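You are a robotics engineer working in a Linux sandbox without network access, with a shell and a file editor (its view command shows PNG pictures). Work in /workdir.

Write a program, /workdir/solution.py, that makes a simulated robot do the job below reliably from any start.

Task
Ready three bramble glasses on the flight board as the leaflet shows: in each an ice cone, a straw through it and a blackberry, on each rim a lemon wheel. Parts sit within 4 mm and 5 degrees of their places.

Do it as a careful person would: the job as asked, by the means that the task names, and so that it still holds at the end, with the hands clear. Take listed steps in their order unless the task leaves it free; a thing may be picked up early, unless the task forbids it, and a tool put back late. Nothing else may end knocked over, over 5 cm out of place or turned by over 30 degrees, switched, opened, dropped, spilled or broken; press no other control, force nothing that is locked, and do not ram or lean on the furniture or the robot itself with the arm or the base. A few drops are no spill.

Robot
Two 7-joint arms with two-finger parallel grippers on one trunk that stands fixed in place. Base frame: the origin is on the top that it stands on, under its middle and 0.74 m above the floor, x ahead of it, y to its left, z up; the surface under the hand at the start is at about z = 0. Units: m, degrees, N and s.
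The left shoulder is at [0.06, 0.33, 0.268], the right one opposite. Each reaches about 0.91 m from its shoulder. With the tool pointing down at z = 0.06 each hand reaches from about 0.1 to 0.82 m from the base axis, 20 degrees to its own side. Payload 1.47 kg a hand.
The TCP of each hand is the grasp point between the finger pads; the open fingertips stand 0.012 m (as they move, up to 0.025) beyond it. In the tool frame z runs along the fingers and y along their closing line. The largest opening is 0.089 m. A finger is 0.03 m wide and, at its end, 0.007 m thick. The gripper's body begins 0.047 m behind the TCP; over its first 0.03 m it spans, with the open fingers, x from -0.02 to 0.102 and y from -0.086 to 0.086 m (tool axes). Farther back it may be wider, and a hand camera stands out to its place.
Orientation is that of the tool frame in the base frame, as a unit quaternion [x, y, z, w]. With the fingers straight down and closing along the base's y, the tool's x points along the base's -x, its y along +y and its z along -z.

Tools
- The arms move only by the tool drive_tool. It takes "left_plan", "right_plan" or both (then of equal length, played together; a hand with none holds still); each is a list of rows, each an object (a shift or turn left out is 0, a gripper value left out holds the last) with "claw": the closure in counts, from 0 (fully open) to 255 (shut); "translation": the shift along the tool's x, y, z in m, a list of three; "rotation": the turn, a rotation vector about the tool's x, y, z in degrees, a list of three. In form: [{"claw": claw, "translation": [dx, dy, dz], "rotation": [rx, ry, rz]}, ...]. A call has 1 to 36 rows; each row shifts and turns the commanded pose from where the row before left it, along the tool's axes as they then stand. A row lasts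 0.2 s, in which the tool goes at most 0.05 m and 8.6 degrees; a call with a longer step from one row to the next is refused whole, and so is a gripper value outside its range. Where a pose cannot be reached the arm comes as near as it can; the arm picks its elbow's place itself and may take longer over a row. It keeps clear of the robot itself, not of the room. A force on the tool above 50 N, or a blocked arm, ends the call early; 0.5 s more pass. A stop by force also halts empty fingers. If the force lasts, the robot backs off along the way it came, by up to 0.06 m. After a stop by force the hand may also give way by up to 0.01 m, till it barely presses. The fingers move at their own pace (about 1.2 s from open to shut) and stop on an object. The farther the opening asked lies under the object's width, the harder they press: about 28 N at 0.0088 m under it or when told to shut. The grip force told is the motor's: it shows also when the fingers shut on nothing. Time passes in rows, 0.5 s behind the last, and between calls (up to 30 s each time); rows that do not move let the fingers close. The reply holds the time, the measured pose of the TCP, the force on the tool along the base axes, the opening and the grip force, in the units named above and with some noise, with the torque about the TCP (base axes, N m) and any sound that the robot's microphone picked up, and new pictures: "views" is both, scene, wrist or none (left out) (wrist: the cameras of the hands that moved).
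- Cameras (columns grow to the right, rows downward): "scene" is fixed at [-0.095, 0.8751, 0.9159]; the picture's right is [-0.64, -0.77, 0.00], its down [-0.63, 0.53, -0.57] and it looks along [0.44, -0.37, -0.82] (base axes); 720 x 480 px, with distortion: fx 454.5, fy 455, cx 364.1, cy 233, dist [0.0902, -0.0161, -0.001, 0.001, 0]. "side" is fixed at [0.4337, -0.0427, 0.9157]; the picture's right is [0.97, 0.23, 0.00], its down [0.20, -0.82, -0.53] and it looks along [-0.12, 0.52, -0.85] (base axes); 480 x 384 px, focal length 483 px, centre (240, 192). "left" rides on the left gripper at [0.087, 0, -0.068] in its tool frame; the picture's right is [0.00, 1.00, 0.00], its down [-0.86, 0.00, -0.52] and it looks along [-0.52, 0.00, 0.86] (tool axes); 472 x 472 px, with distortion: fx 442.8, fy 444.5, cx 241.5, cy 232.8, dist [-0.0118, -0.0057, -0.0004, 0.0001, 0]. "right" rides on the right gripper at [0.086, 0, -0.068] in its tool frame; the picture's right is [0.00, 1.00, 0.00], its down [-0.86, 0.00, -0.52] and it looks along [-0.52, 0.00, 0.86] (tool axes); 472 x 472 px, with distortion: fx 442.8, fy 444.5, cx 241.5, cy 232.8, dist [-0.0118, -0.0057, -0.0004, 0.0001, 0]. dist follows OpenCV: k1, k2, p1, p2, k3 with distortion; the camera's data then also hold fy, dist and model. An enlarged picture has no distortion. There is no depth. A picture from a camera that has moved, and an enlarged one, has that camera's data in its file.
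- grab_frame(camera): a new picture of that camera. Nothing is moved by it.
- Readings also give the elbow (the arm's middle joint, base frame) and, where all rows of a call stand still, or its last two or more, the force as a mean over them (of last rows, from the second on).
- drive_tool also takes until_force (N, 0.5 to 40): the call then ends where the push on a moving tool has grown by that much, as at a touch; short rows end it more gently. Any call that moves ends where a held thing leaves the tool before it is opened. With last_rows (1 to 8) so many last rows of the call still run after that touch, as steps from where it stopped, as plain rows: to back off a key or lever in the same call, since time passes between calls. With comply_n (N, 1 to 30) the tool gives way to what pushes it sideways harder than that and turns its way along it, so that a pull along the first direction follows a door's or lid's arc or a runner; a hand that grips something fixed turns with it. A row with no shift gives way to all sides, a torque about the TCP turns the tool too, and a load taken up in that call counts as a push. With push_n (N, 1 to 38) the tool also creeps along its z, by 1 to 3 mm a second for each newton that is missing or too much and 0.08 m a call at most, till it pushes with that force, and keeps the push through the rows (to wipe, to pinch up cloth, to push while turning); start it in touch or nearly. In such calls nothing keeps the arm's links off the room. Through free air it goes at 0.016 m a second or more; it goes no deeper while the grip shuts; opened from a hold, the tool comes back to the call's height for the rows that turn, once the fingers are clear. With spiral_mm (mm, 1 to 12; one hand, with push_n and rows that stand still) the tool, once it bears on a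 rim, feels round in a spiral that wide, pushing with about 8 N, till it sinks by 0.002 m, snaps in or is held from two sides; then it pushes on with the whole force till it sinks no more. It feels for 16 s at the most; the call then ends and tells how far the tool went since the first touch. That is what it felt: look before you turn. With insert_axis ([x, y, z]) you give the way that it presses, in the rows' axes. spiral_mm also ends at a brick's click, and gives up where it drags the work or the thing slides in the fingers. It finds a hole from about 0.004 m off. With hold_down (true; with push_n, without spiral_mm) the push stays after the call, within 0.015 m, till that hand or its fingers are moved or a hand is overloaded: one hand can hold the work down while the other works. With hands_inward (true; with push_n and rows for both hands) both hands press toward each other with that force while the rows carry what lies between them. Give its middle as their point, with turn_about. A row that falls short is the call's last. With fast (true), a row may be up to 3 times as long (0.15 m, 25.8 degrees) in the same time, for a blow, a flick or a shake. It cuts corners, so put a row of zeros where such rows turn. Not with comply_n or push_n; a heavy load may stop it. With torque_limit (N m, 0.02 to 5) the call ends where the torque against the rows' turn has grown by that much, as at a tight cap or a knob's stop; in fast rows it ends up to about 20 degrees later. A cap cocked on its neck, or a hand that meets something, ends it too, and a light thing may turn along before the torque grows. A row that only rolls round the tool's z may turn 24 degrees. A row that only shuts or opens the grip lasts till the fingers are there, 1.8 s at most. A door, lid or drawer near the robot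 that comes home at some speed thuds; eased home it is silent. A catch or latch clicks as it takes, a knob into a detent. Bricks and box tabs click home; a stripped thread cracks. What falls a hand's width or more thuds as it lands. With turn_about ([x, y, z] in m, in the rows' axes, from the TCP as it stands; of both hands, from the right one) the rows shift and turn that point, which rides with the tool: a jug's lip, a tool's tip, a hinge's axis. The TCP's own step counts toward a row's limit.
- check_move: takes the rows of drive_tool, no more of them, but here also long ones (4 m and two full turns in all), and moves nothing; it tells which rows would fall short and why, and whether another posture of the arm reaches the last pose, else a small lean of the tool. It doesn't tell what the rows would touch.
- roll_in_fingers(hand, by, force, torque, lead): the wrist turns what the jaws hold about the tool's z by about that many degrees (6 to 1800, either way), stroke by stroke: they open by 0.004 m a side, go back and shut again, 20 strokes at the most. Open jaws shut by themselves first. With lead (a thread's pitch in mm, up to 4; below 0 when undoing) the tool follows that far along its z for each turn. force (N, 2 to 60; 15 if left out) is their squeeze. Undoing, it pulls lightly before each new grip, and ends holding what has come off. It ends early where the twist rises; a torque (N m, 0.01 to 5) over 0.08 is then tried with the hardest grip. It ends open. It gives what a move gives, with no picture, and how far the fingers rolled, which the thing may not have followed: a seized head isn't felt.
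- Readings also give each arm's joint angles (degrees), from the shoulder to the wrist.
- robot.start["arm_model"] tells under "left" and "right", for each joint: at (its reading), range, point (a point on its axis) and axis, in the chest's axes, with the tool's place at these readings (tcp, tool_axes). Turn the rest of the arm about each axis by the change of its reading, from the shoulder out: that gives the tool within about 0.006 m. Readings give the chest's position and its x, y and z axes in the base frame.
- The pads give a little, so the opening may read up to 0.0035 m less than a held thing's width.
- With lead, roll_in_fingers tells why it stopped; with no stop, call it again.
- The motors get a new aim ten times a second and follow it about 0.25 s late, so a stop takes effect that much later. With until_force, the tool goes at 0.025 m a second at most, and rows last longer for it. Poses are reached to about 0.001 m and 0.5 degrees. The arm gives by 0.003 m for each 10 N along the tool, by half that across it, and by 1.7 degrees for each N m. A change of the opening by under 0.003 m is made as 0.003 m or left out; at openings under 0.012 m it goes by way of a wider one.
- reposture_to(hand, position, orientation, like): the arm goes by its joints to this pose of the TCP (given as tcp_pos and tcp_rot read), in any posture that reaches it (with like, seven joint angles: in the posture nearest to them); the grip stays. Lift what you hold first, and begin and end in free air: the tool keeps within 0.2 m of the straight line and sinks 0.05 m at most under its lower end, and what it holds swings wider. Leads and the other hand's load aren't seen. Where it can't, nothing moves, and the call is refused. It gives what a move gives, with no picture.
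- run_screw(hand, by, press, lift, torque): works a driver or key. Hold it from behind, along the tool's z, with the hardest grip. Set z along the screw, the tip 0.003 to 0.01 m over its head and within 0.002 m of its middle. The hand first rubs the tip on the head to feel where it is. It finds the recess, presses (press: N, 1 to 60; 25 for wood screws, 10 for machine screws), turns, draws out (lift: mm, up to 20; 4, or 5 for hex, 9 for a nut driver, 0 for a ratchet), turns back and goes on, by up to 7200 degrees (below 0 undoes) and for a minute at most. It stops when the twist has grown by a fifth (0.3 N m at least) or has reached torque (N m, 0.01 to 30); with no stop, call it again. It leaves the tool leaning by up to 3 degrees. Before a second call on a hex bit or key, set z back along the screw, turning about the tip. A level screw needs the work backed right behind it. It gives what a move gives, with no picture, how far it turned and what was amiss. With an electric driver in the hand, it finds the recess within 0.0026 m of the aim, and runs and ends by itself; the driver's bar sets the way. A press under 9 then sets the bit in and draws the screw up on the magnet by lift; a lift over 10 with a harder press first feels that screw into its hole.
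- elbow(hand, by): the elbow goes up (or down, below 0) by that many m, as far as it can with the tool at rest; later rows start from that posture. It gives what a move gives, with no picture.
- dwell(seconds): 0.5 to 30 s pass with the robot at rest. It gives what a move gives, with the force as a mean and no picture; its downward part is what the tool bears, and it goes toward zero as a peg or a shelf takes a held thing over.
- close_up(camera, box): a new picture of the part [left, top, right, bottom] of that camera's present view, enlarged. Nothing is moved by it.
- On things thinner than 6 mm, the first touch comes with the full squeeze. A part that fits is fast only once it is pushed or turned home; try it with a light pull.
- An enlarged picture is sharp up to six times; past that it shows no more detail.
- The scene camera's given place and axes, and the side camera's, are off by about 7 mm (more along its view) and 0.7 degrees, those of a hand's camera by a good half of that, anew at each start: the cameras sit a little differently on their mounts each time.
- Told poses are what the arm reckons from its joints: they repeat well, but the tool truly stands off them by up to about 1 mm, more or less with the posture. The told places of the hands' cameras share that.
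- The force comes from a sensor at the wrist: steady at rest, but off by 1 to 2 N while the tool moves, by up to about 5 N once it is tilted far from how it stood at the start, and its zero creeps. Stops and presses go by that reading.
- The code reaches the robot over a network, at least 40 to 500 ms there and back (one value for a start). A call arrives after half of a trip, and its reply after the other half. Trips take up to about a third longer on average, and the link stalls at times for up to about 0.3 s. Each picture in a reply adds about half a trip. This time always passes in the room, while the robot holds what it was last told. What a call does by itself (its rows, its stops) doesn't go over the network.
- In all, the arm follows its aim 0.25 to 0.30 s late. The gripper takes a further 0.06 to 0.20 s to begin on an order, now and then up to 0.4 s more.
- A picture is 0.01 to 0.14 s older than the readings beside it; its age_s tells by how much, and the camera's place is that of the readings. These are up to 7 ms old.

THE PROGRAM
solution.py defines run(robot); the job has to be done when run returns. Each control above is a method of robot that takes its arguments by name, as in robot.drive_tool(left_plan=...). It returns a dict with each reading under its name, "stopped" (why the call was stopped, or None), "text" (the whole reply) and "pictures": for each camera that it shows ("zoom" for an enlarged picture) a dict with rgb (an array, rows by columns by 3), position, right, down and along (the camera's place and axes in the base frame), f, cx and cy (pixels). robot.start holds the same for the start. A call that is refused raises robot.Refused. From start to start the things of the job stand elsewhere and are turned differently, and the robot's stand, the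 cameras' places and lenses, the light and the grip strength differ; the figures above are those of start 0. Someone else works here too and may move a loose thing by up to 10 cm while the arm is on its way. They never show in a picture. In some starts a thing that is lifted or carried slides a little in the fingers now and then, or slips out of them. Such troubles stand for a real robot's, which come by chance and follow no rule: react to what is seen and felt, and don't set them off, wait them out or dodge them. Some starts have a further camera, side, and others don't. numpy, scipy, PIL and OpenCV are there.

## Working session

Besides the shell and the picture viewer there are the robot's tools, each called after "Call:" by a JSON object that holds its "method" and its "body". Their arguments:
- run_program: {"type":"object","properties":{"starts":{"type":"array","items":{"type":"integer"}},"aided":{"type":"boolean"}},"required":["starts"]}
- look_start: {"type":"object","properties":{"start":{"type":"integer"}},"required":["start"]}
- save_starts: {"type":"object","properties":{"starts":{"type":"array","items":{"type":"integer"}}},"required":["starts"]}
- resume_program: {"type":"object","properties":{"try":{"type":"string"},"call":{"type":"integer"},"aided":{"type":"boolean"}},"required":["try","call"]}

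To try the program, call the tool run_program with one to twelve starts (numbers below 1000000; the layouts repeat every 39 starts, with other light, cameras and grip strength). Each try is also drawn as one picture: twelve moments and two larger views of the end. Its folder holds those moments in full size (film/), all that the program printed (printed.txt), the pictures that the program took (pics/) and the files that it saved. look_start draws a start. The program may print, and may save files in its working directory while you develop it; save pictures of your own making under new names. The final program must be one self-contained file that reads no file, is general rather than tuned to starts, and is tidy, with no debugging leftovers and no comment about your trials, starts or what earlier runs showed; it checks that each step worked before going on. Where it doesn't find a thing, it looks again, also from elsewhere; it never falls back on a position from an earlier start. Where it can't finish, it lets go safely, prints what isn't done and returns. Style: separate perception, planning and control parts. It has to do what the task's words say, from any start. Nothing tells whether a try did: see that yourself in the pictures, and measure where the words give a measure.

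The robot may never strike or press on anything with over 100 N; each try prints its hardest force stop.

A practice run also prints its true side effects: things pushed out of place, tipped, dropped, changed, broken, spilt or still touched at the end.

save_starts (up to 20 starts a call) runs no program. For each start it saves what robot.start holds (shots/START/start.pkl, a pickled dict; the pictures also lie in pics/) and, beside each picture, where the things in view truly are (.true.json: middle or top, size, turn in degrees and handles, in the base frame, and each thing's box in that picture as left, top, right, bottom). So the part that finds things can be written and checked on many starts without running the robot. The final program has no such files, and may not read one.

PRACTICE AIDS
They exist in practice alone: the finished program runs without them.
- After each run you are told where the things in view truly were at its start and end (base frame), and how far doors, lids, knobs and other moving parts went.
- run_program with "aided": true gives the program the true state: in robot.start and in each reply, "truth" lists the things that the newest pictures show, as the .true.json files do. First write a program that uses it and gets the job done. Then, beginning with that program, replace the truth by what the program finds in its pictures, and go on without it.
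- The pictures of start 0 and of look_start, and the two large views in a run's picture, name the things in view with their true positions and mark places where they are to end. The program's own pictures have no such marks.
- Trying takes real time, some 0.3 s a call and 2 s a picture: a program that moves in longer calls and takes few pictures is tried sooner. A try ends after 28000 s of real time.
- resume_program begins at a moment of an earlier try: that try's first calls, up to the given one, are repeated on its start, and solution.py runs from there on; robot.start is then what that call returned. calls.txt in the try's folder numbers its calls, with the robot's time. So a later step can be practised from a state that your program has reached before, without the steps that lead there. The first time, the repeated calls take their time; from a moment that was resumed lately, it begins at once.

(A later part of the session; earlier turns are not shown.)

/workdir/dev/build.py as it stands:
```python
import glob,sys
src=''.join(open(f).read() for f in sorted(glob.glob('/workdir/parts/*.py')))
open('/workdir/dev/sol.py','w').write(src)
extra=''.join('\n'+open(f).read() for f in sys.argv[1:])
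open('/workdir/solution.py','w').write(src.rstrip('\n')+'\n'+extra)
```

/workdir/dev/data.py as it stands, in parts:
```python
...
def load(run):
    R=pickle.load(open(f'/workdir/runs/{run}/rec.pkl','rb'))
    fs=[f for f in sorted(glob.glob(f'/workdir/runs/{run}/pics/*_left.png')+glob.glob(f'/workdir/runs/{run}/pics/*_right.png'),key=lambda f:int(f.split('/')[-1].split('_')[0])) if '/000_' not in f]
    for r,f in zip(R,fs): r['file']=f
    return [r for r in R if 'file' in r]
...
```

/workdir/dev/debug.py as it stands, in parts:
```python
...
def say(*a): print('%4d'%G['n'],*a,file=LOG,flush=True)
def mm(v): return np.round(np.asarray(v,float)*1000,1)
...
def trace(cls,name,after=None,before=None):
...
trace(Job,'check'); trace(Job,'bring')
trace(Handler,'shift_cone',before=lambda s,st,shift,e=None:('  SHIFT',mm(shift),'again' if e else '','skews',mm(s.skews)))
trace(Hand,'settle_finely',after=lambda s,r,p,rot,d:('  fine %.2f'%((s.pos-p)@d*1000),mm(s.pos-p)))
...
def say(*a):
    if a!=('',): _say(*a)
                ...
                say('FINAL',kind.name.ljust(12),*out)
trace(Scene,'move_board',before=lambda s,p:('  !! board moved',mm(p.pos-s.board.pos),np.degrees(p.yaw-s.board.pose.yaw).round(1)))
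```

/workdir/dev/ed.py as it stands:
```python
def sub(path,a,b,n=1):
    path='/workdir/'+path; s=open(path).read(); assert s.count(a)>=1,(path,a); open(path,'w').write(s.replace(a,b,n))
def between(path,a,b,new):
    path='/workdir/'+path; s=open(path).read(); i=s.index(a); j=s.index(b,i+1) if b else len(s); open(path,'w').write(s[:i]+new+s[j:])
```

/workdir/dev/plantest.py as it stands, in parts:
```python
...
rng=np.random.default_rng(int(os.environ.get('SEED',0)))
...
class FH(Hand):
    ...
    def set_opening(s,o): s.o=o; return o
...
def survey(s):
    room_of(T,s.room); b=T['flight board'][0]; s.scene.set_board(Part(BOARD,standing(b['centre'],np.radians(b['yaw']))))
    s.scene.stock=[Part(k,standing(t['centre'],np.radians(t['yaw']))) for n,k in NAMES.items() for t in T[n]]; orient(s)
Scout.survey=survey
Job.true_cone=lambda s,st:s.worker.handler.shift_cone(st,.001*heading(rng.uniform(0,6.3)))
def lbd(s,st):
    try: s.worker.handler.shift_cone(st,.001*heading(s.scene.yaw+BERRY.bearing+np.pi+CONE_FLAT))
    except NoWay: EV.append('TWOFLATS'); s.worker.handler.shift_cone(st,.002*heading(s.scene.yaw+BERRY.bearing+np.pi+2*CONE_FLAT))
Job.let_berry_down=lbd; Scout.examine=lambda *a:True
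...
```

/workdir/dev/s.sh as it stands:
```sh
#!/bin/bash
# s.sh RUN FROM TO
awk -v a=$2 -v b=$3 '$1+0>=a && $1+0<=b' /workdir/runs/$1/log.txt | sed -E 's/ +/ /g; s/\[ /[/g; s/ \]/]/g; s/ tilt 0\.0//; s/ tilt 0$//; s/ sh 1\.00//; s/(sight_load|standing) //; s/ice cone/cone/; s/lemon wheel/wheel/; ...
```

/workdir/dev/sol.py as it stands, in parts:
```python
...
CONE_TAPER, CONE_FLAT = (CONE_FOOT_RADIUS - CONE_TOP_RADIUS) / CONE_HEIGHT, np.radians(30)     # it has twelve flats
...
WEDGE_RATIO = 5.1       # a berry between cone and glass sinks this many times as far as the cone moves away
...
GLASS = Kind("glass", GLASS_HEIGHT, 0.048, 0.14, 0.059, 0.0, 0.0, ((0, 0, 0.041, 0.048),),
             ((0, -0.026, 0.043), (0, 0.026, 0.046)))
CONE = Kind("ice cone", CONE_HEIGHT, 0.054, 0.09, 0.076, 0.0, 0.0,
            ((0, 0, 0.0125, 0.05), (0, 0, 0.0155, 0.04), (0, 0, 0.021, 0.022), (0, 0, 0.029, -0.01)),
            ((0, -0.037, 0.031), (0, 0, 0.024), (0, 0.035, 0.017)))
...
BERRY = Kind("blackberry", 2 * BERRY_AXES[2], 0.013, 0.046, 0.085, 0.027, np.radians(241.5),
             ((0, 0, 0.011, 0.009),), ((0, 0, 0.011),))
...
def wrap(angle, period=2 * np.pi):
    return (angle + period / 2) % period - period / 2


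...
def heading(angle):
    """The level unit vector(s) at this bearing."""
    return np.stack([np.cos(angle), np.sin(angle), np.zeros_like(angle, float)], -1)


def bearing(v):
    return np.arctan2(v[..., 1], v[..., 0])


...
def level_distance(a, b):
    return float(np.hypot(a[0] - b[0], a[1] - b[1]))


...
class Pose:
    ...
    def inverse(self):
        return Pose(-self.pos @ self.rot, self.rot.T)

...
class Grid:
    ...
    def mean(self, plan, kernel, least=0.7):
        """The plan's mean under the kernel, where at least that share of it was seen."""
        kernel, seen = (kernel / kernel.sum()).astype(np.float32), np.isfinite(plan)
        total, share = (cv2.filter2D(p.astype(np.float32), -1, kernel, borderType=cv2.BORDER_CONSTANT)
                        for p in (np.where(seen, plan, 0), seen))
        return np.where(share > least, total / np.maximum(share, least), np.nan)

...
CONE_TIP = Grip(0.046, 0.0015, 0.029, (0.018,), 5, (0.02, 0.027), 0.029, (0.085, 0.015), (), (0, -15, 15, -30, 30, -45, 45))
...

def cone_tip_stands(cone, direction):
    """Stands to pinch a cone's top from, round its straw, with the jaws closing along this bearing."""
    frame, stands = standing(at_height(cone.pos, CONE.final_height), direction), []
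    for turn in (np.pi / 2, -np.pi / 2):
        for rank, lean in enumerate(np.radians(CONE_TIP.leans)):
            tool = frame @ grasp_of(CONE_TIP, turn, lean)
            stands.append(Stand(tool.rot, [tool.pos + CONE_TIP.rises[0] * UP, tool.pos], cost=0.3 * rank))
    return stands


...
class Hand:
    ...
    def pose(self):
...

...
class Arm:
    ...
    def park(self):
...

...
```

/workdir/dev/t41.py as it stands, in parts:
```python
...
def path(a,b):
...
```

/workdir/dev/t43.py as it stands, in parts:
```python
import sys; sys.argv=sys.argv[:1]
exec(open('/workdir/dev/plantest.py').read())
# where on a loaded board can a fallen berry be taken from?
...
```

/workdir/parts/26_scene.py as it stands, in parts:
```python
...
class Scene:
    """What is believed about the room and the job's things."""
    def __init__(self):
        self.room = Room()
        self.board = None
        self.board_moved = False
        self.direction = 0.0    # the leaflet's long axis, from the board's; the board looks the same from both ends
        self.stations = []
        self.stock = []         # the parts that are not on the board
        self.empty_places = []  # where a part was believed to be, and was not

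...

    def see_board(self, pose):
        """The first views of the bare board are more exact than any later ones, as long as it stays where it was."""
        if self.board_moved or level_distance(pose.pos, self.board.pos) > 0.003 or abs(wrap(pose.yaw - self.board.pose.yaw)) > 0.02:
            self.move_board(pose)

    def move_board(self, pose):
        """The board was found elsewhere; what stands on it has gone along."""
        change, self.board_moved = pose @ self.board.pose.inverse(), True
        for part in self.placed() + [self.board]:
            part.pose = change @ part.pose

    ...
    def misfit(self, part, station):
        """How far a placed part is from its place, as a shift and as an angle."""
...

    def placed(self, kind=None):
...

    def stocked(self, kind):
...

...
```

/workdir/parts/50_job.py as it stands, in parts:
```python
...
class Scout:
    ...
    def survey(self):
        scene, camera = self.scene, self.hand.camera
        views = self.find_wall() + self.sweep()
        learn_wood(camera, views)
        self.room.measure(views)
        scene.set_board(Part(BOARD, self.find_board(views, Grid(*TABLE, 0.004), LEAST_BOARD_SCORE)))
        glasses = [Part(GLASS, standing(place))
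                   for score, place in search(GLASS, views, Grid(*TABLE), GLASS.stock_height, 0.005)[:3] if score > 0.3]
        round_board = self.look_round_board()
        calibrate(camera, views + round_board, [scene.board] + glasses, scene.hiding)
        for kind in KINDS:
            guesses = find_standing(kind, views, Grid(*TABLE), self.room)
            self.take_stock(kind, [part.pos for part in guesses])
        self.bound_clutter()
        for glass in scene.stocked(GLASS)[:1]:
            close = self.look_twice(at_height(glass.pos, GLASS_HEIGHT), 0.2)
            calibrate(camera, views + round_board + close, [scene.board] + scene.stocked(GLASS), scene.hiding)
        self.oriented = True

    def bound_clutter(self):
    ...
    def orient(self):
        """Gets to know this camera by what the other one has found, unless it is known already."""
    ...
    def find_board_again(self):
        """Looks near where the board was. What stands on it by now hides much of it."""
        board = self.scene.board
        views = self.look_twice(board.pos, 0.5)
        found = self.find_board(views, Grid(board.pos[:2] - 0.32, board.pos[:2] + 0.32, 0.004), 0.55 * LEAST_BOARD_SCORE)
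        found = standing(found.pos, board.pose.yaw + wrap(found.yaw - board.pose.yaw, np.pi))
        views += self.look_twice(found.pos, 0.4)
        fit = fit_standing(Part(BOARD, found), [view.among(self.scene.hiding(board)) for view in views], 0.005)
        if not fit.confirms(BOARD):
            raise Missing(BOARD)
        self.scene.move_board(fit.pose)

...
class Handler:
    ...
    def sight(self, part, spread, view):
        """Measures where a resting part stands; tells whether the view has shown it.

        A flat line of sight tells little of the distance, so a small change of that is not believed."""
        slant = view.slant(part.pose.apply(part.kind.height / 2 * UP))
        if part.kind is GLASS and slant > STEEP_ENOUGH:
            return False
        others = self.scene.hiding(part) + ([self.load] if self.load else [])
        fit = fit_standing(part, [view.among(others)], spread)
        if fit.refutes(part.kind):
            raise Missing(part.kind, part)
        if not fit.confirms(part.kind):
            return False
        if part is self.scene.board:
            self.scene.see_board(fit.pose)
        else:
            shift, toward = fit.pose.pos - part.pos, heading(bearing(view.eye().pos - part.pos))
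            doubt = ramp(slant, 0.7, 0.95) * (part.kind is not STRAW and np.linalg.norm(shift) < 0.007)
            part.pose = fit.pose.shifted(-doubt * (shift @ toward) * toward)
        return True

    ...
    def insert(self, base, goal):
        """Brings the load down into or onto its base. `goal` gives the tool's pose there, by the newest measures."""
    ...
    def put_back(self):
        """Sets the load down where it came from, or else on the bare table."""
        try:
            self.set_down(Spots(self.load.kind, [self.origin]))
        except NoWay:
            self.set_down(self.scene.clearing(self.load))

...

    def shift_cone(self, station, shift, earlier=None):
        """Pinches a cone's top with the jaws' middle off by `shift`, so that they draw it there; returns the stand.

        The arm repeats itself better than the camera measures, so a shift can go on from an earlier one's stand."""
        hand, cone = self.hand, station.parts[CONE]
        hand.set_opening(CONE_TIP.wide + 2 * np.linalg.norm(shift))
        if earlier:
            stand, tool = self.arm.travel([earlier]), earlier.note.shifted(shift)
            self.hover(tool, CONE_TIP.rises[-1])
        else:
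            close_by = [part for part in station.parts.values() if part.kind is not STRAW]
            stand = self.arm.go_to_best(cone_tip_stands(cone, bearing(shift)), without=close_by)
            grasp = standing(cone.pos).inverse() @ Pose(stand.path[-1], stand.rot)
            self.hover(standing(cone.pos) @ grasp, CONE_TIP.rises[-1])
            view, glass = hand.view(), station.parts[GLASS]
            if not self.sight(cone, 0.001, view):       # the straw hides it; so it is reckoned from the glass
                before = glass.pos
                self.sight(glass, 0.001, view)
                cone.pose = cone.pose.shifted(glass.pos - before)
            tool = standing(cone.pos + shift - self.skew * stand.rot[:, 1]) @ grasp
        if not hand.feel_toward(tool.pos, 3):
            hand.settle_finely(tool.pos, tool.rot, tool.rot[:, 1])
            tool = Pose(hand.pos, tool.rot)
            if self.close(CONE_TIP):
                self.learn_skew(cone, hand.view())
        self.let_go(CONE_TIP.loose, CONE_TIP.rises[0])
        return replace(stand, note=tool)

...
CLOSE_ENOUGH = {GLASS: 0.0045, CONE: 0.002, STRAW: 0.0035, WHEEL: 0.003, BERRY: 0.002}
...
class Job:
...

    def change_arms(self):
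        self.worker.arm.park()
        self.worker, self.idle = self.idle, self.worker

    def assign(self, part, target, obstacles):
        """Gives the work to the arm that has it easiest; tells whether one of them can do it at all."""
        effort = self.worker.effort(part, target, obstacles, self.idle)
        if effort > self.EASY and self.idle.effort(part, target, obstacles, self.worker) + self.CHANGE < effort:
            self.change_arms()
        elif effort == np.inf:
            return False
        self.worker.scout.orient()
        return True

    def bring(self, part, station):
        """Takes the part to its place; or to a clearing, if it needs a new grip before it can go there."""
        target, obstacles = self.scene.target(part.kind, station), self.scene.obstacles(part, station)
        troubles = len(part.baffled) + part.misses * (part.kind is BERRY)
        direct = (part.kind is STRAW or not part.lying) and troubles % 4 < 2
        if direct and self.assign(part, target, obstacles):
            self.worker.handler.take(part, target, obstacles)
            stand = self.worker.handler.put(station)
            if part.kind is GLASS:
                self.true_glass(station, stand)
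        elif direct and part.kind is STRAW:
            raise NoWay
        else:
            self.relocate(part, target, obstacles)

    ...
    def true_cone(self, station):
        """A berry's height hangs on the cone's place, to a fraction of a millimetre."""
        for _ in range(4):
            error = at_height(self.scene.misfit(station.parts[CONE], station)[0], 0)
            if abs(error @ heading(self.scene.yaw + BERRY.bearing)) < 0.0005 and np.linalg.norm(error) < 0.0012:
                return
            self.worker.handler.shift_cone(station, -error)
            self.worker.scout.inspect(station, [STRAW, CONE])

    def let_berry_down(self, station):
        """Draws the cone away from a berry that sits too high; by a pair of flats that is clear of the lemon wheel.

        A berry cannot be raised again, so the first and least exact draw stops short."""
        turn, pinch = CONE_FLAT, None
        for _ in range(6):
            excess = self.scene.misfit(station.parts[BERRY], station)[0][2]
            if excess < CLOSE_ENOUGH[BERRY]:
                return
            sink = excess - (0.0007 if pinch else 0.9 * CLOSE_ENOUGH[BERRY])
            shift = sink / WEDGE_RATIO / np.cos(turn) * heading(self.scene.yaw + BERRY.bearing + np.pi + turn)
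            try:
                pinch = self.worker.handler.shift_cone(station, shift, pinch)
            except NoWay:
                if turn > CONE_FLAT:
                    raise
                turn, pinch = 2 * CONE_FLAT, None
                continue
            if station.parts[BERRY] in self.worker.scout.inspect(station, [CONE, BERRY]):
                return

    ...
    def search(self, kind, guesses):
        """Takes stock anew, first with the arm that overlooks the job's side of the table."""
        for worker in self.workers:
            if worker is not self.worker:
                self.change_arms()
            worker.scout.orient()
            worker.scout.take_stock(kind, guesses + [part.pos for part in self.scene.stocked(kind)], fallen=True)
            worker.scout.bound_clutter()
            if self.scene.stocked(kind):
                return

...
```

```bash
cd /workdir && dev/l.sh 073 | grep -v FINAL | cut -c1-700
```

```text
## 073_start13
74 glass 1: <95 DROP test glass [238.7 324.4 102.5]> <96 bring Dropped a part has slipped out of the fingers> <107 TRUE glass ['[219 318 48] 0', '[458 285 48] 0', '[380 415 48] 0', '[218 318 158] 0', '[215 271 48] 0']>
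306 ice cone 0: <362 DROP test ice cone [342.2 -132.7 112.8]> <363 bring Dropped a part has slipped out of the fingers> <373 EXAMINED True [285.5 -293.1 26.6] tilt 110 lying> <373 TRUE ice cone ['[208 162 76] 0', '[289 -211 54] 0', '[379 -209 54] 0', '[289 -211 164] 0', '[286 -293 26] 108'>
448 ice cone -1: <484 SETDOWN [560. 320. 19.1] tilt 100> <515 SETDOWN [380. 340. 50.] tilt 0>
590 review: <606 UNDONE ['the straw of seat 1 is missing', 'the lemon wheel o>
end t=812 cpu 87
## 073_start17
64 glass -1: <86 DROP test glass [297.9 847.2 102.9]> <87 bring Dropped a part has slipped out of the fingers> <101 TRUE glass ['[276 880 48] 0', '[468 771 48] 0', '[505 897 48] 0']>
343 ice cone 0: <398 DROP test ice cone [346.6 291.3 112.8]> <399 bring Dropped a part has slipped out of the fingers> <405 TRUE ice cone ['[113 506 76] 0', '[374 289 54] 0', '[464 294 54] 0', '[374 288 54] 0', '[374 289 164] 0', '[37>
551 review: <566 UNDONE ['the straw of seat 1 is missing', 'the lemon wheel o>
end t=787 cpu 57
## 073_start3
72 glass 1: <93 DROP test glass [263.7 487.6 101.9]> <94 bring Dropped a part has slipped out of the fingers> <108 TRUE glass ['[89 462 48] 0', '[419 491 48] 0', '[254 516 48] 0']>
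327 ice cone 0: <382 DROP test ice cone [365.9 -3.3 113.4]> <383 bring Dropped a part has slipped out of the fingers> <389 TRUE ice cone ['[270 338 76] 0', '[345 -25 54] 0', '[435 -29 54] 0', '[345 -24 164] 0', '[324 -44 58] 10']>
535 review: <549 UNDONE ['the straw of seat 1 is missing', 'the lemon wheel o>
end t=721 cpu 60
## 073_start32
69 glass 1: <91 DROP test glass [202.6 295.3 101.5]> <92 bring Dropped a part has slipped out of the fingers> <107 TRUE glass ['[177 261 48] 0', '[389 261 48] 0', '[384 410 48] 0']>
157 glass 0: <175 DROPPED drive_tool stopped in row 6 (left hand): the held t > <175 bring Dropped a part has slipped out of the fingers> <181 TRUE glass ['[181 159 59] 0', '[389 261 48] 0', '[384 410 48] 0', '[392 262 48] 0']> <203 !! board moved [-0.8 -3. 0.] -0.3> <217 !! board moved [1.1 2. 0.] 0.5> <239 !! board moved [-0.3 -0.2 0.] 0.2> <243 !! board moved [-0.5 0.1 0.] 0.1>
243 glass -1: <267 !! board moved [-1.4 0.6 0.] -0.1> <281 !! board moved [2.1 0.3 0.] 0.3> <301 !! board moved [-0.2 0.3 0.] -0.2> <324 !! board moved [0.3 -0.6 0.] 0.0> <328 !! board moved [-0.1 0.1 0.] -0.0> redo[0.1 -0.5 -0.2] 0
403 ice cone 0: <460 DROP test ice cone [349.6 -212.6 113.2]> <461 bring Dropped a part has slipped out of the fingers> <467 TRUE ice cone ['[185 158 76] 0', '[381 -215 54] 0', '[471 -209 54] 0', '[382 -215 164] 0', '[413 -199 54] 0']>
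619 review: <634 UNDONE ['the straw of seat 1 is missing', 'the lemon wheel o>
end t=896 cpu 65
## 073_start4
71 glass -1: <91 DROP test glass [398. 733.3 103.]> <92 bring Dropped a part has slipped out of the fingers> <103 TRUE glass ['[188 879 48] 0', '[338 745 48] 0', '[392 874 48] 0', '[337 746 158] 0', '[399 795 48] 0', '[396 8>
259 ice cone -1: <354 DROP test ice cone [9.1 550.3 111.7]> <355 !! drive_tool None ['heard: thud, thud, thud, thud'] [9.6 55> <355 bring Dropped a part has slipped out of the fingers> <377 EXAMINED False [392.3 389.3 21.4] tilt 106 lying> <406 EXAMINED False [406.1 592. 3.5] tilt 90 lying> <423 EXAMINED False [299.7 -97.8 3.9] tilt 88 lying> <427 TRUE ice cone ['[43 332 -720] 100', '[316 235 54] 0', '[406 231 54] 0']> ...5 more
638 ice cone 1: <654 EXAMINED False [415.3 449.3 10.5] tilt 92 lying> <671 EXAMINED False [406.1 591.1 2.8] tilt 90 lying> <689 search NoWay the arm finds no way there> <709 EXAMINED False [414.3 612.5 3.5] tilt 90 lying> <725 EXAMINED False [406. 591.4 3.6] tilt 90 lying> <742 EXAMINED False [295.5 213.2 16.5] tilt 87 lying> <750 EXAMINED False [435.7 234.2 11.7] tilt 97 lying> ...26 more
1268 review: redo[-0.1 0.1 -0.6] 0 UNSEEN ['ice cone'] redo[0. -0.2 0.] 0 UNSEEN ['ice cone']
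1268 ice cone -1: redo[-0.1 0.1 -0.6] 0 UNSEEN ['ice cone'] <1268 check a ice cone n/f> <1290 EXAMINED False [502.6 624.4 5.6] tilt 90 lying> <1311 EXAMINED False [351.3 262.5 5.3] tilt 87 lying> <1319 EXAMINED False [421.1 386.8 11.7] tilt 108 lying> <1331 TRUE ice cone ['[43 332 -720] 100', '[65 479 76] 0', '[169 515 76] 0']> <1339 bring a ice cone n/f> ...18 more
1666 ice cone 0: redo[0. -0.2 0.] 0 UNSEEN ['ice cone'] <1666 check a ice cone n/f> <1702 EXAMINED False [400.6 253.5 19.1] tilt 100 lying> <1719 TRUE ice cone ['[43 332 -720] 100', '[65 479 76] 0', '[169 515 76] 0']> <1731 bring a ice cone n/f> <1749 EXAMINED False [502. 633.8 7.1] tilt 91 lying> <1753 EXAMINED False [403.4 610.4 -3.1] tilt 87 lying> ...26 more
2225 lemon wheel -1: <2226 UNDONE ['the glass of seat 1 is not seen to be in its place'>
end t=3938 cpu 1461
## 073_start9
73 glass 1: <96 DROP test glass [326.8 226.8 101.1]> <97 bring Dropped a part has slipped out of the fingers> <148 TRUE glass ['[251 215 48] 0', '[375 328 48] 0', '[511 439 48] 0']>
259 glass -1: redo[0.1 0.1 0.4] 0
418 ice cone 0: <474 DROP test ice cone [366.9 -198.6 113.5]> <475 bring Dropped a part has slipped out of the fingers> <481 TRUE ice cone ['[177 130 76] 0', '[390 -220 54] 0', '[480 -220 54] 0', '[390 -220 164] 0', '[426 -209 58] 8', >
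630 review: <647 UNDONE ['the straw of seat 1 is missing', 'the lemon wheel o>
end t=967 cpu 112
```

```bash
cd /workdir && dev/s.sh 073_start4 1255 1270 | grep -v OFFP | head -20; grep -n "ORIENT\|park" runs/073_start4/log.txt | head -20; dev/s.sh 073_start13 448 540 | grep -v OFFP | head -50
```

```text
1265 stock cone []
1266 park left [331.8 457.2 368.3]
1266 SETBACK in travel NoWay the arm finds no way there
1266 SETBACK in travel NoWay the arm finds no way there
1266 SETBACK in travel NoWay the arm finds no way there
1266 SETBACK in travel NoWay the arm finds no way there
1266 SETBACK in travel NoWay the arm finds no way there
1266 ORIENT right [0. 0. 0. 0. 0. 0.]
1266 SETBACK in travel NoWay the arm finds no way there
1266 SETBACK in travel NoWay the arm finds no way there
1266 SETBACK in search NoWay the arm finds no way there
1268 == straw -1 t=2158
1268 == review t=2158
1268 SETBACK in travel NoWay the arm finds no way there
1268 SETBACK in travel NoWay the arm finds no way there
1268 SETBACK in travel NoWay the arm finds no way there
1268 SETBACK in travel NoWay the arm finds no way there
1268 MISFIT cone [-0.1 0.1 -0.6] 0 UNSEEN ['ice cone']
1268 SETBACK in travel NoWay the arm finds no way there
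1268 SETBACK in travel NoWay the arm finds no way there
1:   2 park right [ 122.6 -562.4  368.2]
3:  33 ORIENT left [0. 0. 0. 0. 0. 0.]
289: 689 park left [331.8 456.8 367.8]
295: 689 ORIENT right [0. 0. 0. 0. 0. 0.]
299: 692 park right [ 122.3 -561.8  367.8]
323: 751 park left [331.6 456.6 368. ]
329: 751 ORIENT right [0. 0. 0. 0. 0. 0.]
333: 754 park right [ 122.4 -561.9  367.4]
345: 797 park left [331.9 457.4 367.7]
351: 797 ORIENT right [0. 0. 0. 0. 0. 0.]
355: 800 park right [ 122.2 -561.7  367.7]
369: 846 park left [332.2 457.3 367.3]
375: 846 ORIENT right [0. 0. 0. 0. 0. 0.]
379: 849 park right [ 121.7 -562.2  367.9]
396: 895 park left [331.7 457.2 367.9]
402: 895 ORIENT right [0. 0. 0. 0. 0. 0.]
406: 898 park right [ 121.9 -561.8  367.4]
426: 948 park left [332.2 456.9 367.8]
432: 948 ORIENT right [0. 0. 0. 0. 0. 0.]
436: 951 park right [ 122.4 -561.8  368.2]
 448 v101 inspect freely glass q 0.70 moved [0.1 0.5 -0.2] ERR [-0.1 0.5 0.5]
 448 v101 inspect freely cone q 0.51 sh 0.82 moved [0.5 0.6 0.1] ERR [-0.8 0.9 0.1]
 448 MISFIT cone [0.4 0.1 -0.5] 0 
 448 == cone -1 t=590
 448 eff left 6.2
 448 eff right 9.1
 452 travel cost 6.2 approach
 456 v102 approach cone q 0.56 moved [0.1 -0.1 0.] tilt 110.1 ERR [-0.4 -0.2 0.6] tilt 108
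 460 v103 approach cone q 0.56 sh 0.70 moved [0.8 0.1 0.] tilt 110.1 ERR [0.4 -0.1 0.6] tilt 108
 464 feel False [-0.8 -0.2 0.5] [-0.1 0.1 0.2] lean -10
 465 closed 45.2 mm 27.8 N lean -10
 467 v104 held cone q 0.57 sh 0.40 moved [-0.4 0.1 0.] tilt 110.4 ERR [0.3 0.4 1.] tilt 109
 477 travel cost 4.1 set_down
 478 v105 held cone q 0.48 sh 0.41 moved [-0.1 -0.1 -0.] tilt 99.5 ERR [0. -0.6 0.5] tilt 98
 482 feel True [0.3 0.8 3.1] [-0.2 0.3 0.4] lean -21
 484 SETDOWN [560. 320. 19.1] tilt 100
 484 eff left 3.6
 484 eff right inf
 489 travel cost 3.6 approach
 493 v106 approach cone q 0.57 sh 0.74 moved [1.1 0.6 0.] tilt 99.8 ERR [0.1 -0.4 0.1] tilt 100
 497 v107 approach cone q 0.33 moved [-0.6 0.5 0.] tilt 99.8 ERR [-0.5 0.1 0.1] tilt 100
 501 feel False [0.8 -0.2 -0.2] [0.3 0. 0.1] lean 30
 502 closed 36.0 mm 28.1 N lean 30
 504 v108 held cone q 0.24 sh 0.38 UNC moved [-0.1 -0.1 0.] tilt 99.9 ERR [-0.4 -0.5 0.5] tilt 100
 509 v109 held cone q 0.28 sh 0.79 moved [-0.8 -0. -0.] tilt 0.1 ERR [-1. 0.5 -0.5]
 513 feel True [-0. -0.4 1.7] [0. 0. 0.7] lean -70
 515 SETDOWN [380. 340. 50.]
 515 eff left 0.9
 524 v110 approach cone q 0.48 moved [0.6 -0.4 0.] ERR [-0.4 -0.4 0.]
 528 v111 approach cone q 0.45 moved [0.3 -0.1 0.] ERR [-0.1 -0.5 0.]
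 532 feel False [0.4 -0.1 0.5] [0.1 0.1 -0.3] lean -0
 534 closed 29.5 mm 27.6 N lean -0
 537 closed 29.2 mm 27.4 N lean 0
 540 closed 28.8 mm 27.8 N lean 0
```

```bash
cd /workdir && python3 - <<'E'
import sys; sys.path.insert(0,'dev')
from ed import *
# arms
between('parts/50_job.py','''    def change_arms(self):''','''    def bring(self, part, station):''','''    def employ(self, worker):
        """Gives the work to this arm and parks the other one; takes it back if this one cannot see the board."""
        if worker is not self.worker:
            self.worker.arm.park()
            self.worker, self.idle = self.idle, self.worker
        try:
            worker.scout.orient()
        except NoWay:
            self.employ(self.idle)
            raise

    def assign(self, part, target, obstacles):
        """Gives the work to the arm that has it easiest; tells whether one of them can do it at all."""
        effort = self.worker.effort(part, target, obstacles, self.idle)
        if effort > self.EASY and self.idle.effort(part, target, obstacles, self.worker) + self.CHANGE < effort:
            self.employ(self.idle)
            return True
        return effort < np.inf

''')
sub('parts/50_job.py','''            self.change_arms()
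            self.worker.scout.orient()
''','''            self.employ(self.idle)
''')
sub('parts/50_job.py','''            if worker is not self.worker:
                self.change_arms()
            worker.scout.orient()
''','''            self.employ(worker)
''')
# board
between('parts/26_scene.py','''    def see_board(self, pose):''','''        for part in self.placed() + [self.board]:''','''    def see_board(self, pose):
        """The first views of the bare board are more exact than any later ones, as long as it stays where it was.

        If it was moved, what stands on it has gone along."""
        first = self.surveyed
        stayed = level_distance(pose.pos, first.pos) < 0.004 and abs(wrap(pose.yaw - first.yaw)) < 0.025
        change = (first if stayed else pose) @ self.board.pose.inverse()
''')
sub('parts/26_scene.py','''        self.board_moved = False
''','''        self.surveyed = None    # the board's pose as it was measured at the start
''')
sub('parts/50_job.py','self.scene.move_board(fit.pose)','self.scene.see_board(fit.pose)')
sub('parts/50_job.py','''scene.stocked(GLASS), scene.hiding)
        self.oriented = True
''','''scene.stocked(GLASS), scene.hiding)
        scene.surveyed, self.oriented = scene.board.pose, True
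''')
# draws
between('parts/50_job.py','''    def shift_cone(self, station, shift, earlier=None):''','''        hand.set_opening(CONE_TIP.wide''','''    def shift_cone(self, station, direction, distance, earlier=None):
        """Pinches a cone's top with the jaws' middle off to one side, so that they draw it there; returns the stand.

        The arm repeats itself better than the camera measures, so a shift can go on from an earlier one's stand."""
        hand, cone, shift = self.hand, station.parts[CONE], distance * heading(direction)
''')
sub('parts/50_job.py','CONE_TIP.wide + 2 * np.linalg.norm(shift)','CONE_TIP.wide + 2 * abs(distance)')
sub('parts/50_job.py','cone_tip_stands(cone, bearing(shift))','cone_tip_stands(cone, direction)')
sub('parts/50_job.py','shift_cone(station, -error)','shift_cone(station, bearing(-error), np.linalg.norm(error))')
between('parts/50_job.py','''        turn, pinch = CONE_FLAT, None''','''            except NoWay:''','''        turn, pinch = CONE_FLAT, None
        for _ in range(8):
            excess = self.scene.misfit(station.parts[BERRY], station)[0][2]
            if excess < CLOSE_ENOUGH[BERRY]:
                return
            sink = 0.8 * excess if pinch else excess - 0.0045
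            try:
                pinch = self.worker.handler.shift_cone(station, self.scene.yaw + BERRY.bearing + np.pi + turn,
                                                       sink / WEDGE_RATIO / np.cos(turn), pinch)
''')
sub('dev/debug.py',"lambda s,st,shift,e=None:('  SHIFT',mm(shift),","lambda s,st,a,d,e=None:('  SHIFT',mm(d*heading(a)),'back' if d<0 else '',")
between('dev/debug.py',"trace(Scene,'move_board'",None,'''_see=Scene.see_board
def see(s,p):
    b=s.board.pose; _see(s,p)
    if level_distance(b.pos,s.board.pos)>.001: say('  !! board moved',mm(s.board.pos-b.pos),np.degrees(s.board.pose.yaw-b.yaw).round(1))
Scene.see_board=see
''')
sub('dev/plantest.py','shift_cone(st,.001*heading(rng.uniform(0,6.3)))','shift_cone(st,rng.uniform(0,6.3),.001)')
sub('dev/plantest.py','shift_cone(st,.001*heading(s.scene.yaw+BERRY.bearing+np.pi+CONE_FLAT))','shift_cone(st,s.scene.yaw+BERRY.bearing+np.pi+CONE_FLAT,.001)')
sub('dev/plantest.py','shift_cone(st,.002*heading(s.scene.yaw+BERRY.bearing+np.pi+2*CONE_FLAT))','shift_cone(st,s.scene.yaw+BERRY.bearing+np.pi+2*CONE_FLAT,.002)')
sub('dev/plantest.py','; orient(s)\n','; orient(s); s.scene.surveyed=s.scene.board.pose\n')
E
grep -n "board.pose =\|calibrate(" parts/*.py; python3 dev/build.py; cat dev/t44.py dev/t46.py; python3 dev/t44.py 066 067 068 069 | cut -c1-150 | head -70
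```

```text
parts/24_find.py:18:def calibrate(camera, views, landmarks, hiding):
parts/50_job.py:25:        calibrate(camera, views + round_board, [scene.board] + glasses, scene.hiding)
parts/50_job.py:32:            calibrate(camera, views + round_board + close, [scene.board] + scene.stocked(GLASS), scene.hiding)
parts/50_job.py:49:        calibrate(self.hand.camera, views, [scene.board] + scene.placed(GLASS), scene.hiding)
import re,glob,sys,pickle,numpy as np
for r in sorted(sum([glob.glob('/workdir/runs/%s*'%a) for a in sys.argv[1:]],[])):
    try: L=[re.sub(r'\s+',' ',l[5:].strip()).replace('[ ','[').replace(' ]',']') for l in open(r+'/log.txt')]; e=pickle.load(open(r+'/end.pkl','rb'))
    except Exception: continue
    b=e['board'][1]+e['direction']+np.radians(241.5); u=np.array([np.cos(b),np.sin(b)]); t=np.array([-u[1],u[0]])
    vec=lambda s:np.array([float(x) for x in s.split()])
    cur=None;out='';pre={}
    for l in L:
        if l.startswith('=='):
            if out: print(out)
            cur=l.split()[1:3]; out=''; first=True
        if cur and cur[0]=='straw' and l.startswith('MISFIT'):
            m=re.search(r'ice cone \[([^\]]*)\]',l); pre[cur[1]]=vec(m.group(1))[:2]
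        if cur and cur[0]=='blackberry':
            if l.startswith('feel'): feel=l
            m=re.search(r'sight_load held blackberry.*tilt (\d+) yaw',l)
            if m: roll=m.group(1)
            m=re.match(r'MISFIT ice cone \[([^\]]*)\] \S+ blackberry \[([^\]]*)\]',l)
            if m:
                c,be=vec(m.group(1)),vec(m.group(2))
                if first: out='%s %2s pre %4.1f %4.1f lean %3s roll %2s F %4.1f'%(r[-11:].replace('start','').replace('/',''),cur[1],pre.get(cur[1],np.zeros(2))@u,pre.get(cur[1],np.zeros(2))@t,feel.split()[-1],roll,np.linalg.norm(vec(re.findall(r'\[([^\]]*)\]',feel)[1])))
                out+=' | c %4.1f %4.1f b t%4.1f z%4.1f'%(c[:2]@u,c[:2]@t,be[:2]@t,be[2]); first=False
    if out: print(out)
import sys; sys.path.insert(0,'/workdir/dev')
import sol
from sol import *
grip=GRIPS[BERRY]
for lead in (.0029,.004):
  sol.CONE_LEAD=lead; print('lead',lead,'  place lean(out):',list(range(-60,61,15)))
  for lean in (-45,-30,-15,0,15,30,45):
    row={}
    for roll in range(-120,121,15):
        d=BERRY.bearing; T=Target(BERRY,np.zeros(3),0.0)
        pose=Pose(at_height(np.zeros(3),.085)+.027*heading(d),rot_z(d+np.pi/2)@rot_x(np.radians(roll)))
        g=grasp_of(grip,np.pi/2,np.radians(lean)); tool=T.release(pose,g); L=round(np.degrees(np.arcsin(tool.rot[:,2]@heading(d))))
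        if abs(L)<=60 and tool.rot[2,2]<0: row[L]=(tool.pos-(pose@g).pos)[2]*1000
    print('pick %3d'%lean,' '.join('%5.1f'%row.get(L,0) for L in range(-60,61,15)))
066_16  1 pre -0.2 -0.3 lean  -0 roll 30 F  0.5 | c  0.6  0.5 b t 0.4 z 1.4
066_16  0 pre  0.1  0.6 lean -15 roll 15 F  2.0 | c  2.0  1.2 b t 0.0 z 7.0 | c  0.7  0.9 b t-0.2 z 1.8
066_16 -1 pre -0.4 -1.0 lean -15 roll 15 F  2.3 | c -0.4 -0.5 b t 2.6 z-3.1
066_18  0 pre -0.2  0.0 lean  15 roll 15 F  1.2 | c  0.7  0.6 b t-0.6 z-1.3
066_18  1 pre  0.3  0.6 lean -15 roll 15 F  1.0 | c  1.7  1.1 b t-0.8 z 6.2 | c  0.8  0.7 b t-0.7 z 1.7
066_18 -1 pre -0.1 -0.2 lean  15 roll 15 F  0.9 | c  1.0  0.8 b t-0.5 z 1.6
066_19  0 pre -0.3  0.4 lean  15 roll 15 F  0.8 | c  1.4  0.8 b t-0.2 z 3.2 | c  1.2  0.6 b t-0.4 z 2.1 | c  0.7  0.3 b t-0.8 z-0.8
066_19 -1 pre -0.3 -0.3 lean  15 roll 15 F  1.1 | c  1.9  0.5 b t 0.1 z 5.9 | c  0.7  0.0 b t 0.2 z 0.6
066_19  1 pre -0.2 -0.1 lean -15 roll 15 F  0.7 | c  0.5  0.5 b t 1.8 z-0.9
066_20  1 pre  0.4  0.1 lean  45 roll 15 F  1.7 | c  1.7  0.4 b t 0.5 z 7.7 | c  0.3 -0.2 b t 0.2 z 1.2
066_20  0 pre  0.3 -0.2 lean   0 roll 30 F  0.7 | c  2.1  0.3 b t 0.3 z 8.3 | c  0.7 -0.4 b t 0.2 z 1.8
066_20 -1 pre  0.2 -0.6 lean  15 roll 30 F  0.7 | c  1.8  0.0 b t 0.8 z 5.7 | c  1.1 -0.3 b t 0.8 z 2.9 | c  0.4 -0.7 b t 0.7 z-0.2
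066_21  1 pre  0.1  0.2 lean -15 roll 15 F  0.9 | c  1.9  0.7 b t-0.2 z 5.4 | c  1.4  0.5 b t-0.4 z 2.8 | c  0.4 -0.3 b t-0.8 z-1.8
066_21  0 pre  0.4  0.3 lean -15 roll 15 F  0.9 | c  2.5  0.9 b t 0.5 z10.7 | c  0.6  0.5 b t 0.4 z 0.7
066_21 -1 pre -0.3  0.2 lean -15 roll 15 F  1.0 | c  2.0  0.6 b t-0.9 z 6.9 | c  1.0  0.3 b t-0.8 z 2.4 | c  0.4 -0.0 b t-0.7 z-0.0
066_23  0 pre  0.3 -0.4 lean  15 roll 15 F  0.6 | c  1.1 -0.0 b t 0.4 z 3.4 | c  0.8 -0.1 b t 0.3 z 1.8
066_23 -1 pre -0.3 -0.8 lean  15 roll 15 F  0.7 | c  1.4  0.0 b t 0.1 z 5.9 | c  0.3 -0.5 b t 0.1 z 0.9
066_23  1 pre  0.2  0.1 lean  15 roll 15 F  0.8 | c  1.6  1.0 b t-0.0 z 4.4 | c  1.3  0.7 b t-0.0 z 2.9 | c  0.5  0.3 b t-0.2 z-0.8
068_24  1 pre  0.3 -0.2 lean  15 roll 15 F  0.8 | c  2.9  0.3 b t 0.2 z 9.5 | c  1.7 -0.3 b t 0.2 z 3.3 | c  1.7 -0.5 b t 0.1 z 2.5 | c  0.9 -0.9 b t 
068_24  0 pre -0.2 -0.4 lean  15 roll 15 F  0.8 | c  2.6  0.3 b t 1.1 z 7.9 | c  1.3 -0.5 b t 1.1 z 1.8
068_24 -1 pre  0.1 -0.1 lean  16 roll 15 F  0.9 | c  2.6  0.7 b t 0.7 z 8.9 | c  0.6  0.2 b t 1.1 z-1.4
068_25  1 pre -0.3  0.5 lean  16 roll 15 F  0.6 | c  1.6  1.0 b t-1.1 z 5.7 | c  1.0  0.8 b t-0.6 z 3.2 | c  0.5  0.5 b t-0.7 z 0.7
068_25  0 pre -0.5  0.2 lean  15 roll 14 F  0.4 | c  1.8  1.1 b t 0.3 z 6.2 | c  1.2  0.7 b t 0.0 z 3.1 | c  0.9  0.5 b t-0.1 z 1.3
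068_25 -1 pre -0.1  0.2 lean  15 roll 15 F  0.8 | c  1.9  0.4 b t 1.1 z 5.6 | c  0.6  0.5 b t 1.0 z-0.8
068_27 -1 pre  0.2 -0.1 lean -45 roll 15 F  0.5 | c  2.9  0.6 b t-0.6 z11.0 | c  1.3 -0.1 b t-0.0 z 3.8 | c  0.7 -0.4 b t 0.1 z 1.5
068_27  0 pre -0.4  0.0 lean  14 roll 15 F  0.8 | c  0.3  0.9 b t-0.2 z-0.4
068_27  1 pre  0.5  0.6 lean  15 roll 15 F  1.0 | c  2.8  1.4 b t-1.9 z11.5 | c  0.6  0.6 b t-0.6 z 2.9 | c  0.5  0.4 b t-0.7 z 0.7
068_28  1 pre -0.3 -0.1 lean -14 roll 15 F  0.9 | c  1.4  0.8 b t 0.2 z 2.8 | c  1.3  0.9 b t 0.3 z 3.1 | c  0.6  0.4 b t 0.0 z 0.1
068_28  0 pre  0.3 -0.2 lean -15 roll 15 F  1.4 | c  3.1  0.5 b t 1.2 z11.7 | c  0.5 -0.5 b t 0.9 z-1.4
068_28 -1 pre  0.4 -0.0 lean -15 roll 15 F  1.1 | c  2.8  0.8 b t-0.2 z11.8 | c  1.0 -0.3 b t 0.1 z 1.8
068_29  1 pre -0.5 -0.0 lean  15 roll 30 F  1.0 | c  1.8  0.9 b t-0.7 z 8.0 | c  0.7  0.1 b t-0.8 z 0.3
068_29  0 pre -0.2 -0.8 lean  15 roll 15 F  0.7 | c  2.0  0.3 b t-0.5 z 6.9 | c  0.8 -0.2 b t-0.3 z 1.7
068_29 -1 pre  0.2 -0.3 lean  15 roll 15 F  0.5 | c  2.4  0.5 b t 0.7 z10.2 | c  1.0 -0.1 b t 0.7 z 2.3 | c  0.1 -0.5 b t 0.5 z-1.2
068_30  1 pre  0.0  0.0 lean  15 roll  0 F  1.1 | c  2.1  0.2 b t 0.3 z 9.3 | c  0.2 -0.8 b t-0.2 z-0.7
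068_30  0 pre  0.0  0.0 lean  15 roll  0 F  0.6 | c  2.8 -0.1 b t-0.7 z10.3 | c  0.6 -1.3 b t-0.6 z-0.8
068_30 -1 pre  0.0  0.0 lean  15 roll  0 F  0.8 | c  1.9  1.3 b t-0.2 z 6.0 | c  1.2  1.1 b t-0.0 z 3.0 | c  0.7  0.8 b t-0.1 z 0.2
069_30  1 pre -0.1 -0.3 lean -15 roll 15 F  0.7 | c  2.6  0.5 b t 0.2 z11.3 | c  1.1 -0.4 b t 0.7 z 4.2 | c -0.9 -0.9 b t 0.7 z 0.7
069_30  0 pre -0.4 -0.1 lean  15 roll 15 F  0.6 | c  2.0  0.2 b t 0.1 z10.0 | c  0.1 -0.8 b t-0.7 z-1.1
069_30 -1 pre  0.3  0.2 lean  15 roll 15 F  1.0 | c  1.6  0.9 b t-0.6 z 8.9 | c -0.8 -0.5 b t-0.4 z-4.9
069_31  1 pre  0.2  0.2 lean -15 roll 15 F  1.9 | c  1.9  0.9 b t-0.8 z 5.4 | c  1.1  0.7 b t-0.5 z 3.4 | c  0.9  0.4 b t-0.5 z 0.1
069_31  0 pre  0.3 -0.2 lean -15 roll 16 F  1.7 | c  0.8  1.1 b t-7.5 z 2.6 | c  0.1  0.9 b t-7.1 z 0.2
069_31 -1 pre  0.1  0.1 lean  15 roll 15 F  2.0 | c  2.4  0.3 b t 0.4 z 9.1 | c  1.2 -0.3 b t-0.0 z 3.8 | c  0.3 -0.7 b t-0.2 z-0.6
069_32  1 pre  0.1  0.3 lean  15 roll 15 F  1.5 | c  2.6  1.1 b t 0.2 z10.7 | c  0.7  0.2 b t-0.2 z 2.0
069_32  0 pre  0.5  0.6 lean  15 roll 15 F  1.9 | c  2.3  1.2 b t-0.3 z 8.3 | c  0.7  1.2 b t-0.1 z 1.8
069_33  1 pre -0.0  0.2 lean -15 roll 15 F  0.8 | c  1.9  0.9 b t 1.4 z 8.5 | c  0.9  0.4 b t 1.3 z 4.2 | c  0.6  0.2 b t 1.3 z 1.8
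069_33  0 pre  0.3 -0.5 lean  15 roll 15 F  1.2 | c  2.4  0.4 b t-0.9 z 9.8 | c  0.5 -0.6 b t-0.6 z 0.9
069_33 -1 pre -0.0 -0.4 lean  15 roll 30 F  0.7 | c  1.6  0.4 b t-0.4 z 5.3 | c  1.2 -0.2 b t-0.1 z 3.2 | c  0.5 -0.4 b t 0.1 z 0.3
069_36 -1 pre -0.3  0.3 lean  45 roll 15 F  1.3 | c  2.0  0.8 b t-0.8 z 7.2 | c  0.5  0.1 b t-1.7 z 2.0
069_36  0 pre -0.2 -0.1 lean  15 roll 15 F  0.5 | c  1.7  0.9 b t-0.3 z 6.8 | c  0.1  0.2 b t-0.3 z 0.5
069_36  1 pre -0.3  0.3 lean  15 roll 15 F  0.4 | c  1.9  1.3 b t-0.1 z 6.4 | c  0.5  0.8 b t-0.1 z 0.6
069_37  1 pre -0.2 -0.0 lean  15 roll 15 F  0.6 | c  2.6  0.9 b t-1.3 z 8.7 | c  1.4  0.4 b t-0.6 z 1.5
069_37  0 pre -0.4  0.0 lean  15 roll 15 F  0.4 | c  2.6  1.1 b t-2.2 z 9.5 | c  1.1  0.4 b t-2.0 z 2.5 | c  0.7  0.0 b t-2.0 z 0.5
069_37 -1 pre -0.4  0.1 lean  15 roll 15 F  0.4 | c  1.8  1.3 b t-2.1 z 7.0 | c  0.9  0.7 b t-2.0 z 2.9 | c  0.6  0.7 b t-2.0 z 2.0 | c  0.1  0.5 b t-
```

```bash
cd /workdir && python3 - <<'E'
import sys; sys.path.insert(0,'dev')
from ed import *
sub('parts/50_job.py','''        calibrate(camera, views + round_board, [scene.board] + glasses, scene.hiding)
''','''        self.calibrate(views + round_board, glasses)
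''')
sub('parts/50_job.py','''            calibrate(camera, views + round_board + close, [scene.board] + scene.stocked(GLASS), scene.hiding)
        scene.surveyed, self.oriented = scene.board.pose, True
''','''            self.calibrate(views + round_board + close, scene.stocked(GLASS))

    def calibrate(self, views, glasses):
        calibrate(self.hand.camera, views, [self.scene.board] + glasses, self.scene.hiding)
        self.scene.surveyed, self.oriented = self.scene.board.pose, True
''')
sub('parts/50_job.py','''        calibrate(self.hand.camera, views, [scene.board] + scene.placed(GLASS), scene.hiding)
        self.oriented = True
''','''        self.calibrate(views, scene.placed(GLASS))
''')
sub('parts/26_scene.py',"# the board's pose as it was measured at the start","# the board's pose as it was measured along with a camera's errors")
sub('parts/26_scene.py',"The first views of the bare board are more exact than any later ones, as long as it stays where it was.","The survey of the board is more exact than a passing look, as long as the board stays where it was.")
E
python3 dev/build.py
cat > dev/t48.py <<'E'
import re,glob,sys,pickle,numpy as np
rows=[]
for r in sorted(sum([glob.glob('/workdir/runs/%s*'%a) for a in sys.argv[1:]],[])):
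    try: R=pickle.load(open(r+'/rec.pkl','rb')); e=pickle.load(open(r+'/end.pkl','rb'))
    except Exception: continue
    b=e['board'][1]+e['direction']+np.radians(241.5); u=np.array([np.cos(b),np.sin(b)]); t=np.array([-u[1],u[0]])
    for i in (-1,0,1):
        seat=e['board'][0][:2]+i*.11*np.array([np.cos(e['board'][1]),np.sin(e['board'][1])])
        def near(rec,n,z): return [x for x in rec['truth'] if x['name']==n and np.linalg.norm(np.array(x['centre'][:2])-seat)<.04 and z[0]<x['centre'][2]<z[1]]
        before=None
        for rec in R:
            c=near(rec,'ice cone',(.07,.08)); be=near(rec,'garnish blackberry',(.06,.102)); g=near(rec,'serving glass',(.05,.07))
            if c and not be: before=c[0]
            if c and be and g and before:
                f=lambda c:(c['yaw']-np.degrees(b)+15)%30-15
                rows.append((r[-11:],i,f(before),f(c[0]),(np.array(be[0]['centre'][:2])-g[0]['centre'][:2])@t*1000,(np.array(c[0]['centre'][:2])-g[0]['centre'][:2])@t*1000)); break
A=np.array([x[2:] for x in rows]); m=np.angle(np.exp(2j*np.pi*A[:,0]/30).mean())*30/2/np.pi; A[:,:2]=(A[:,:2]-m+15)%30-15
print('mean',m,'sd',A.std(0))
for x,a in zip(rows,A):
    if abs(a[0])>2.5 or abs(a[2])>1.8: print(x[:2],a.round(1))
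print(np.corrcoef(A.T).round(2))
E
python3 dev/t48.py 061 065 066 067 068 069
```

```text
mean 14.927749165369208 sd [1.03593343 1.03603338 1.35137609 0.58974354]
('061_start73', -1) [-2.7 -2.7 -0.6 -0. ]
('061_start73', 1) [ 0.3  0.3  2.5 -0. ]
('066_start16', -1) [-0.1 -1.1  2.6  0. ]
('066_start19', 1) [ 0.8 -0.2  2.3  0.9]
('068_start24', 0) [1.3 1.3 2.  0.6]
('069_start31', 0) [-1.  -0.  -7.5  1. ]
('069_start33', 0) [-2.9 -2.9 -1.1  0. ]
('069_start37', -1) [ 1.   1.  -2.4  1. ]
[[ 1.    0.93  0.24 -0.15]
 [ 0.93  1.    0.1  -0.19]
 [ 0.24  0.1   1.   -0.2 ]
 [-0.15 -0.19 -0.2   1.  ]]
```

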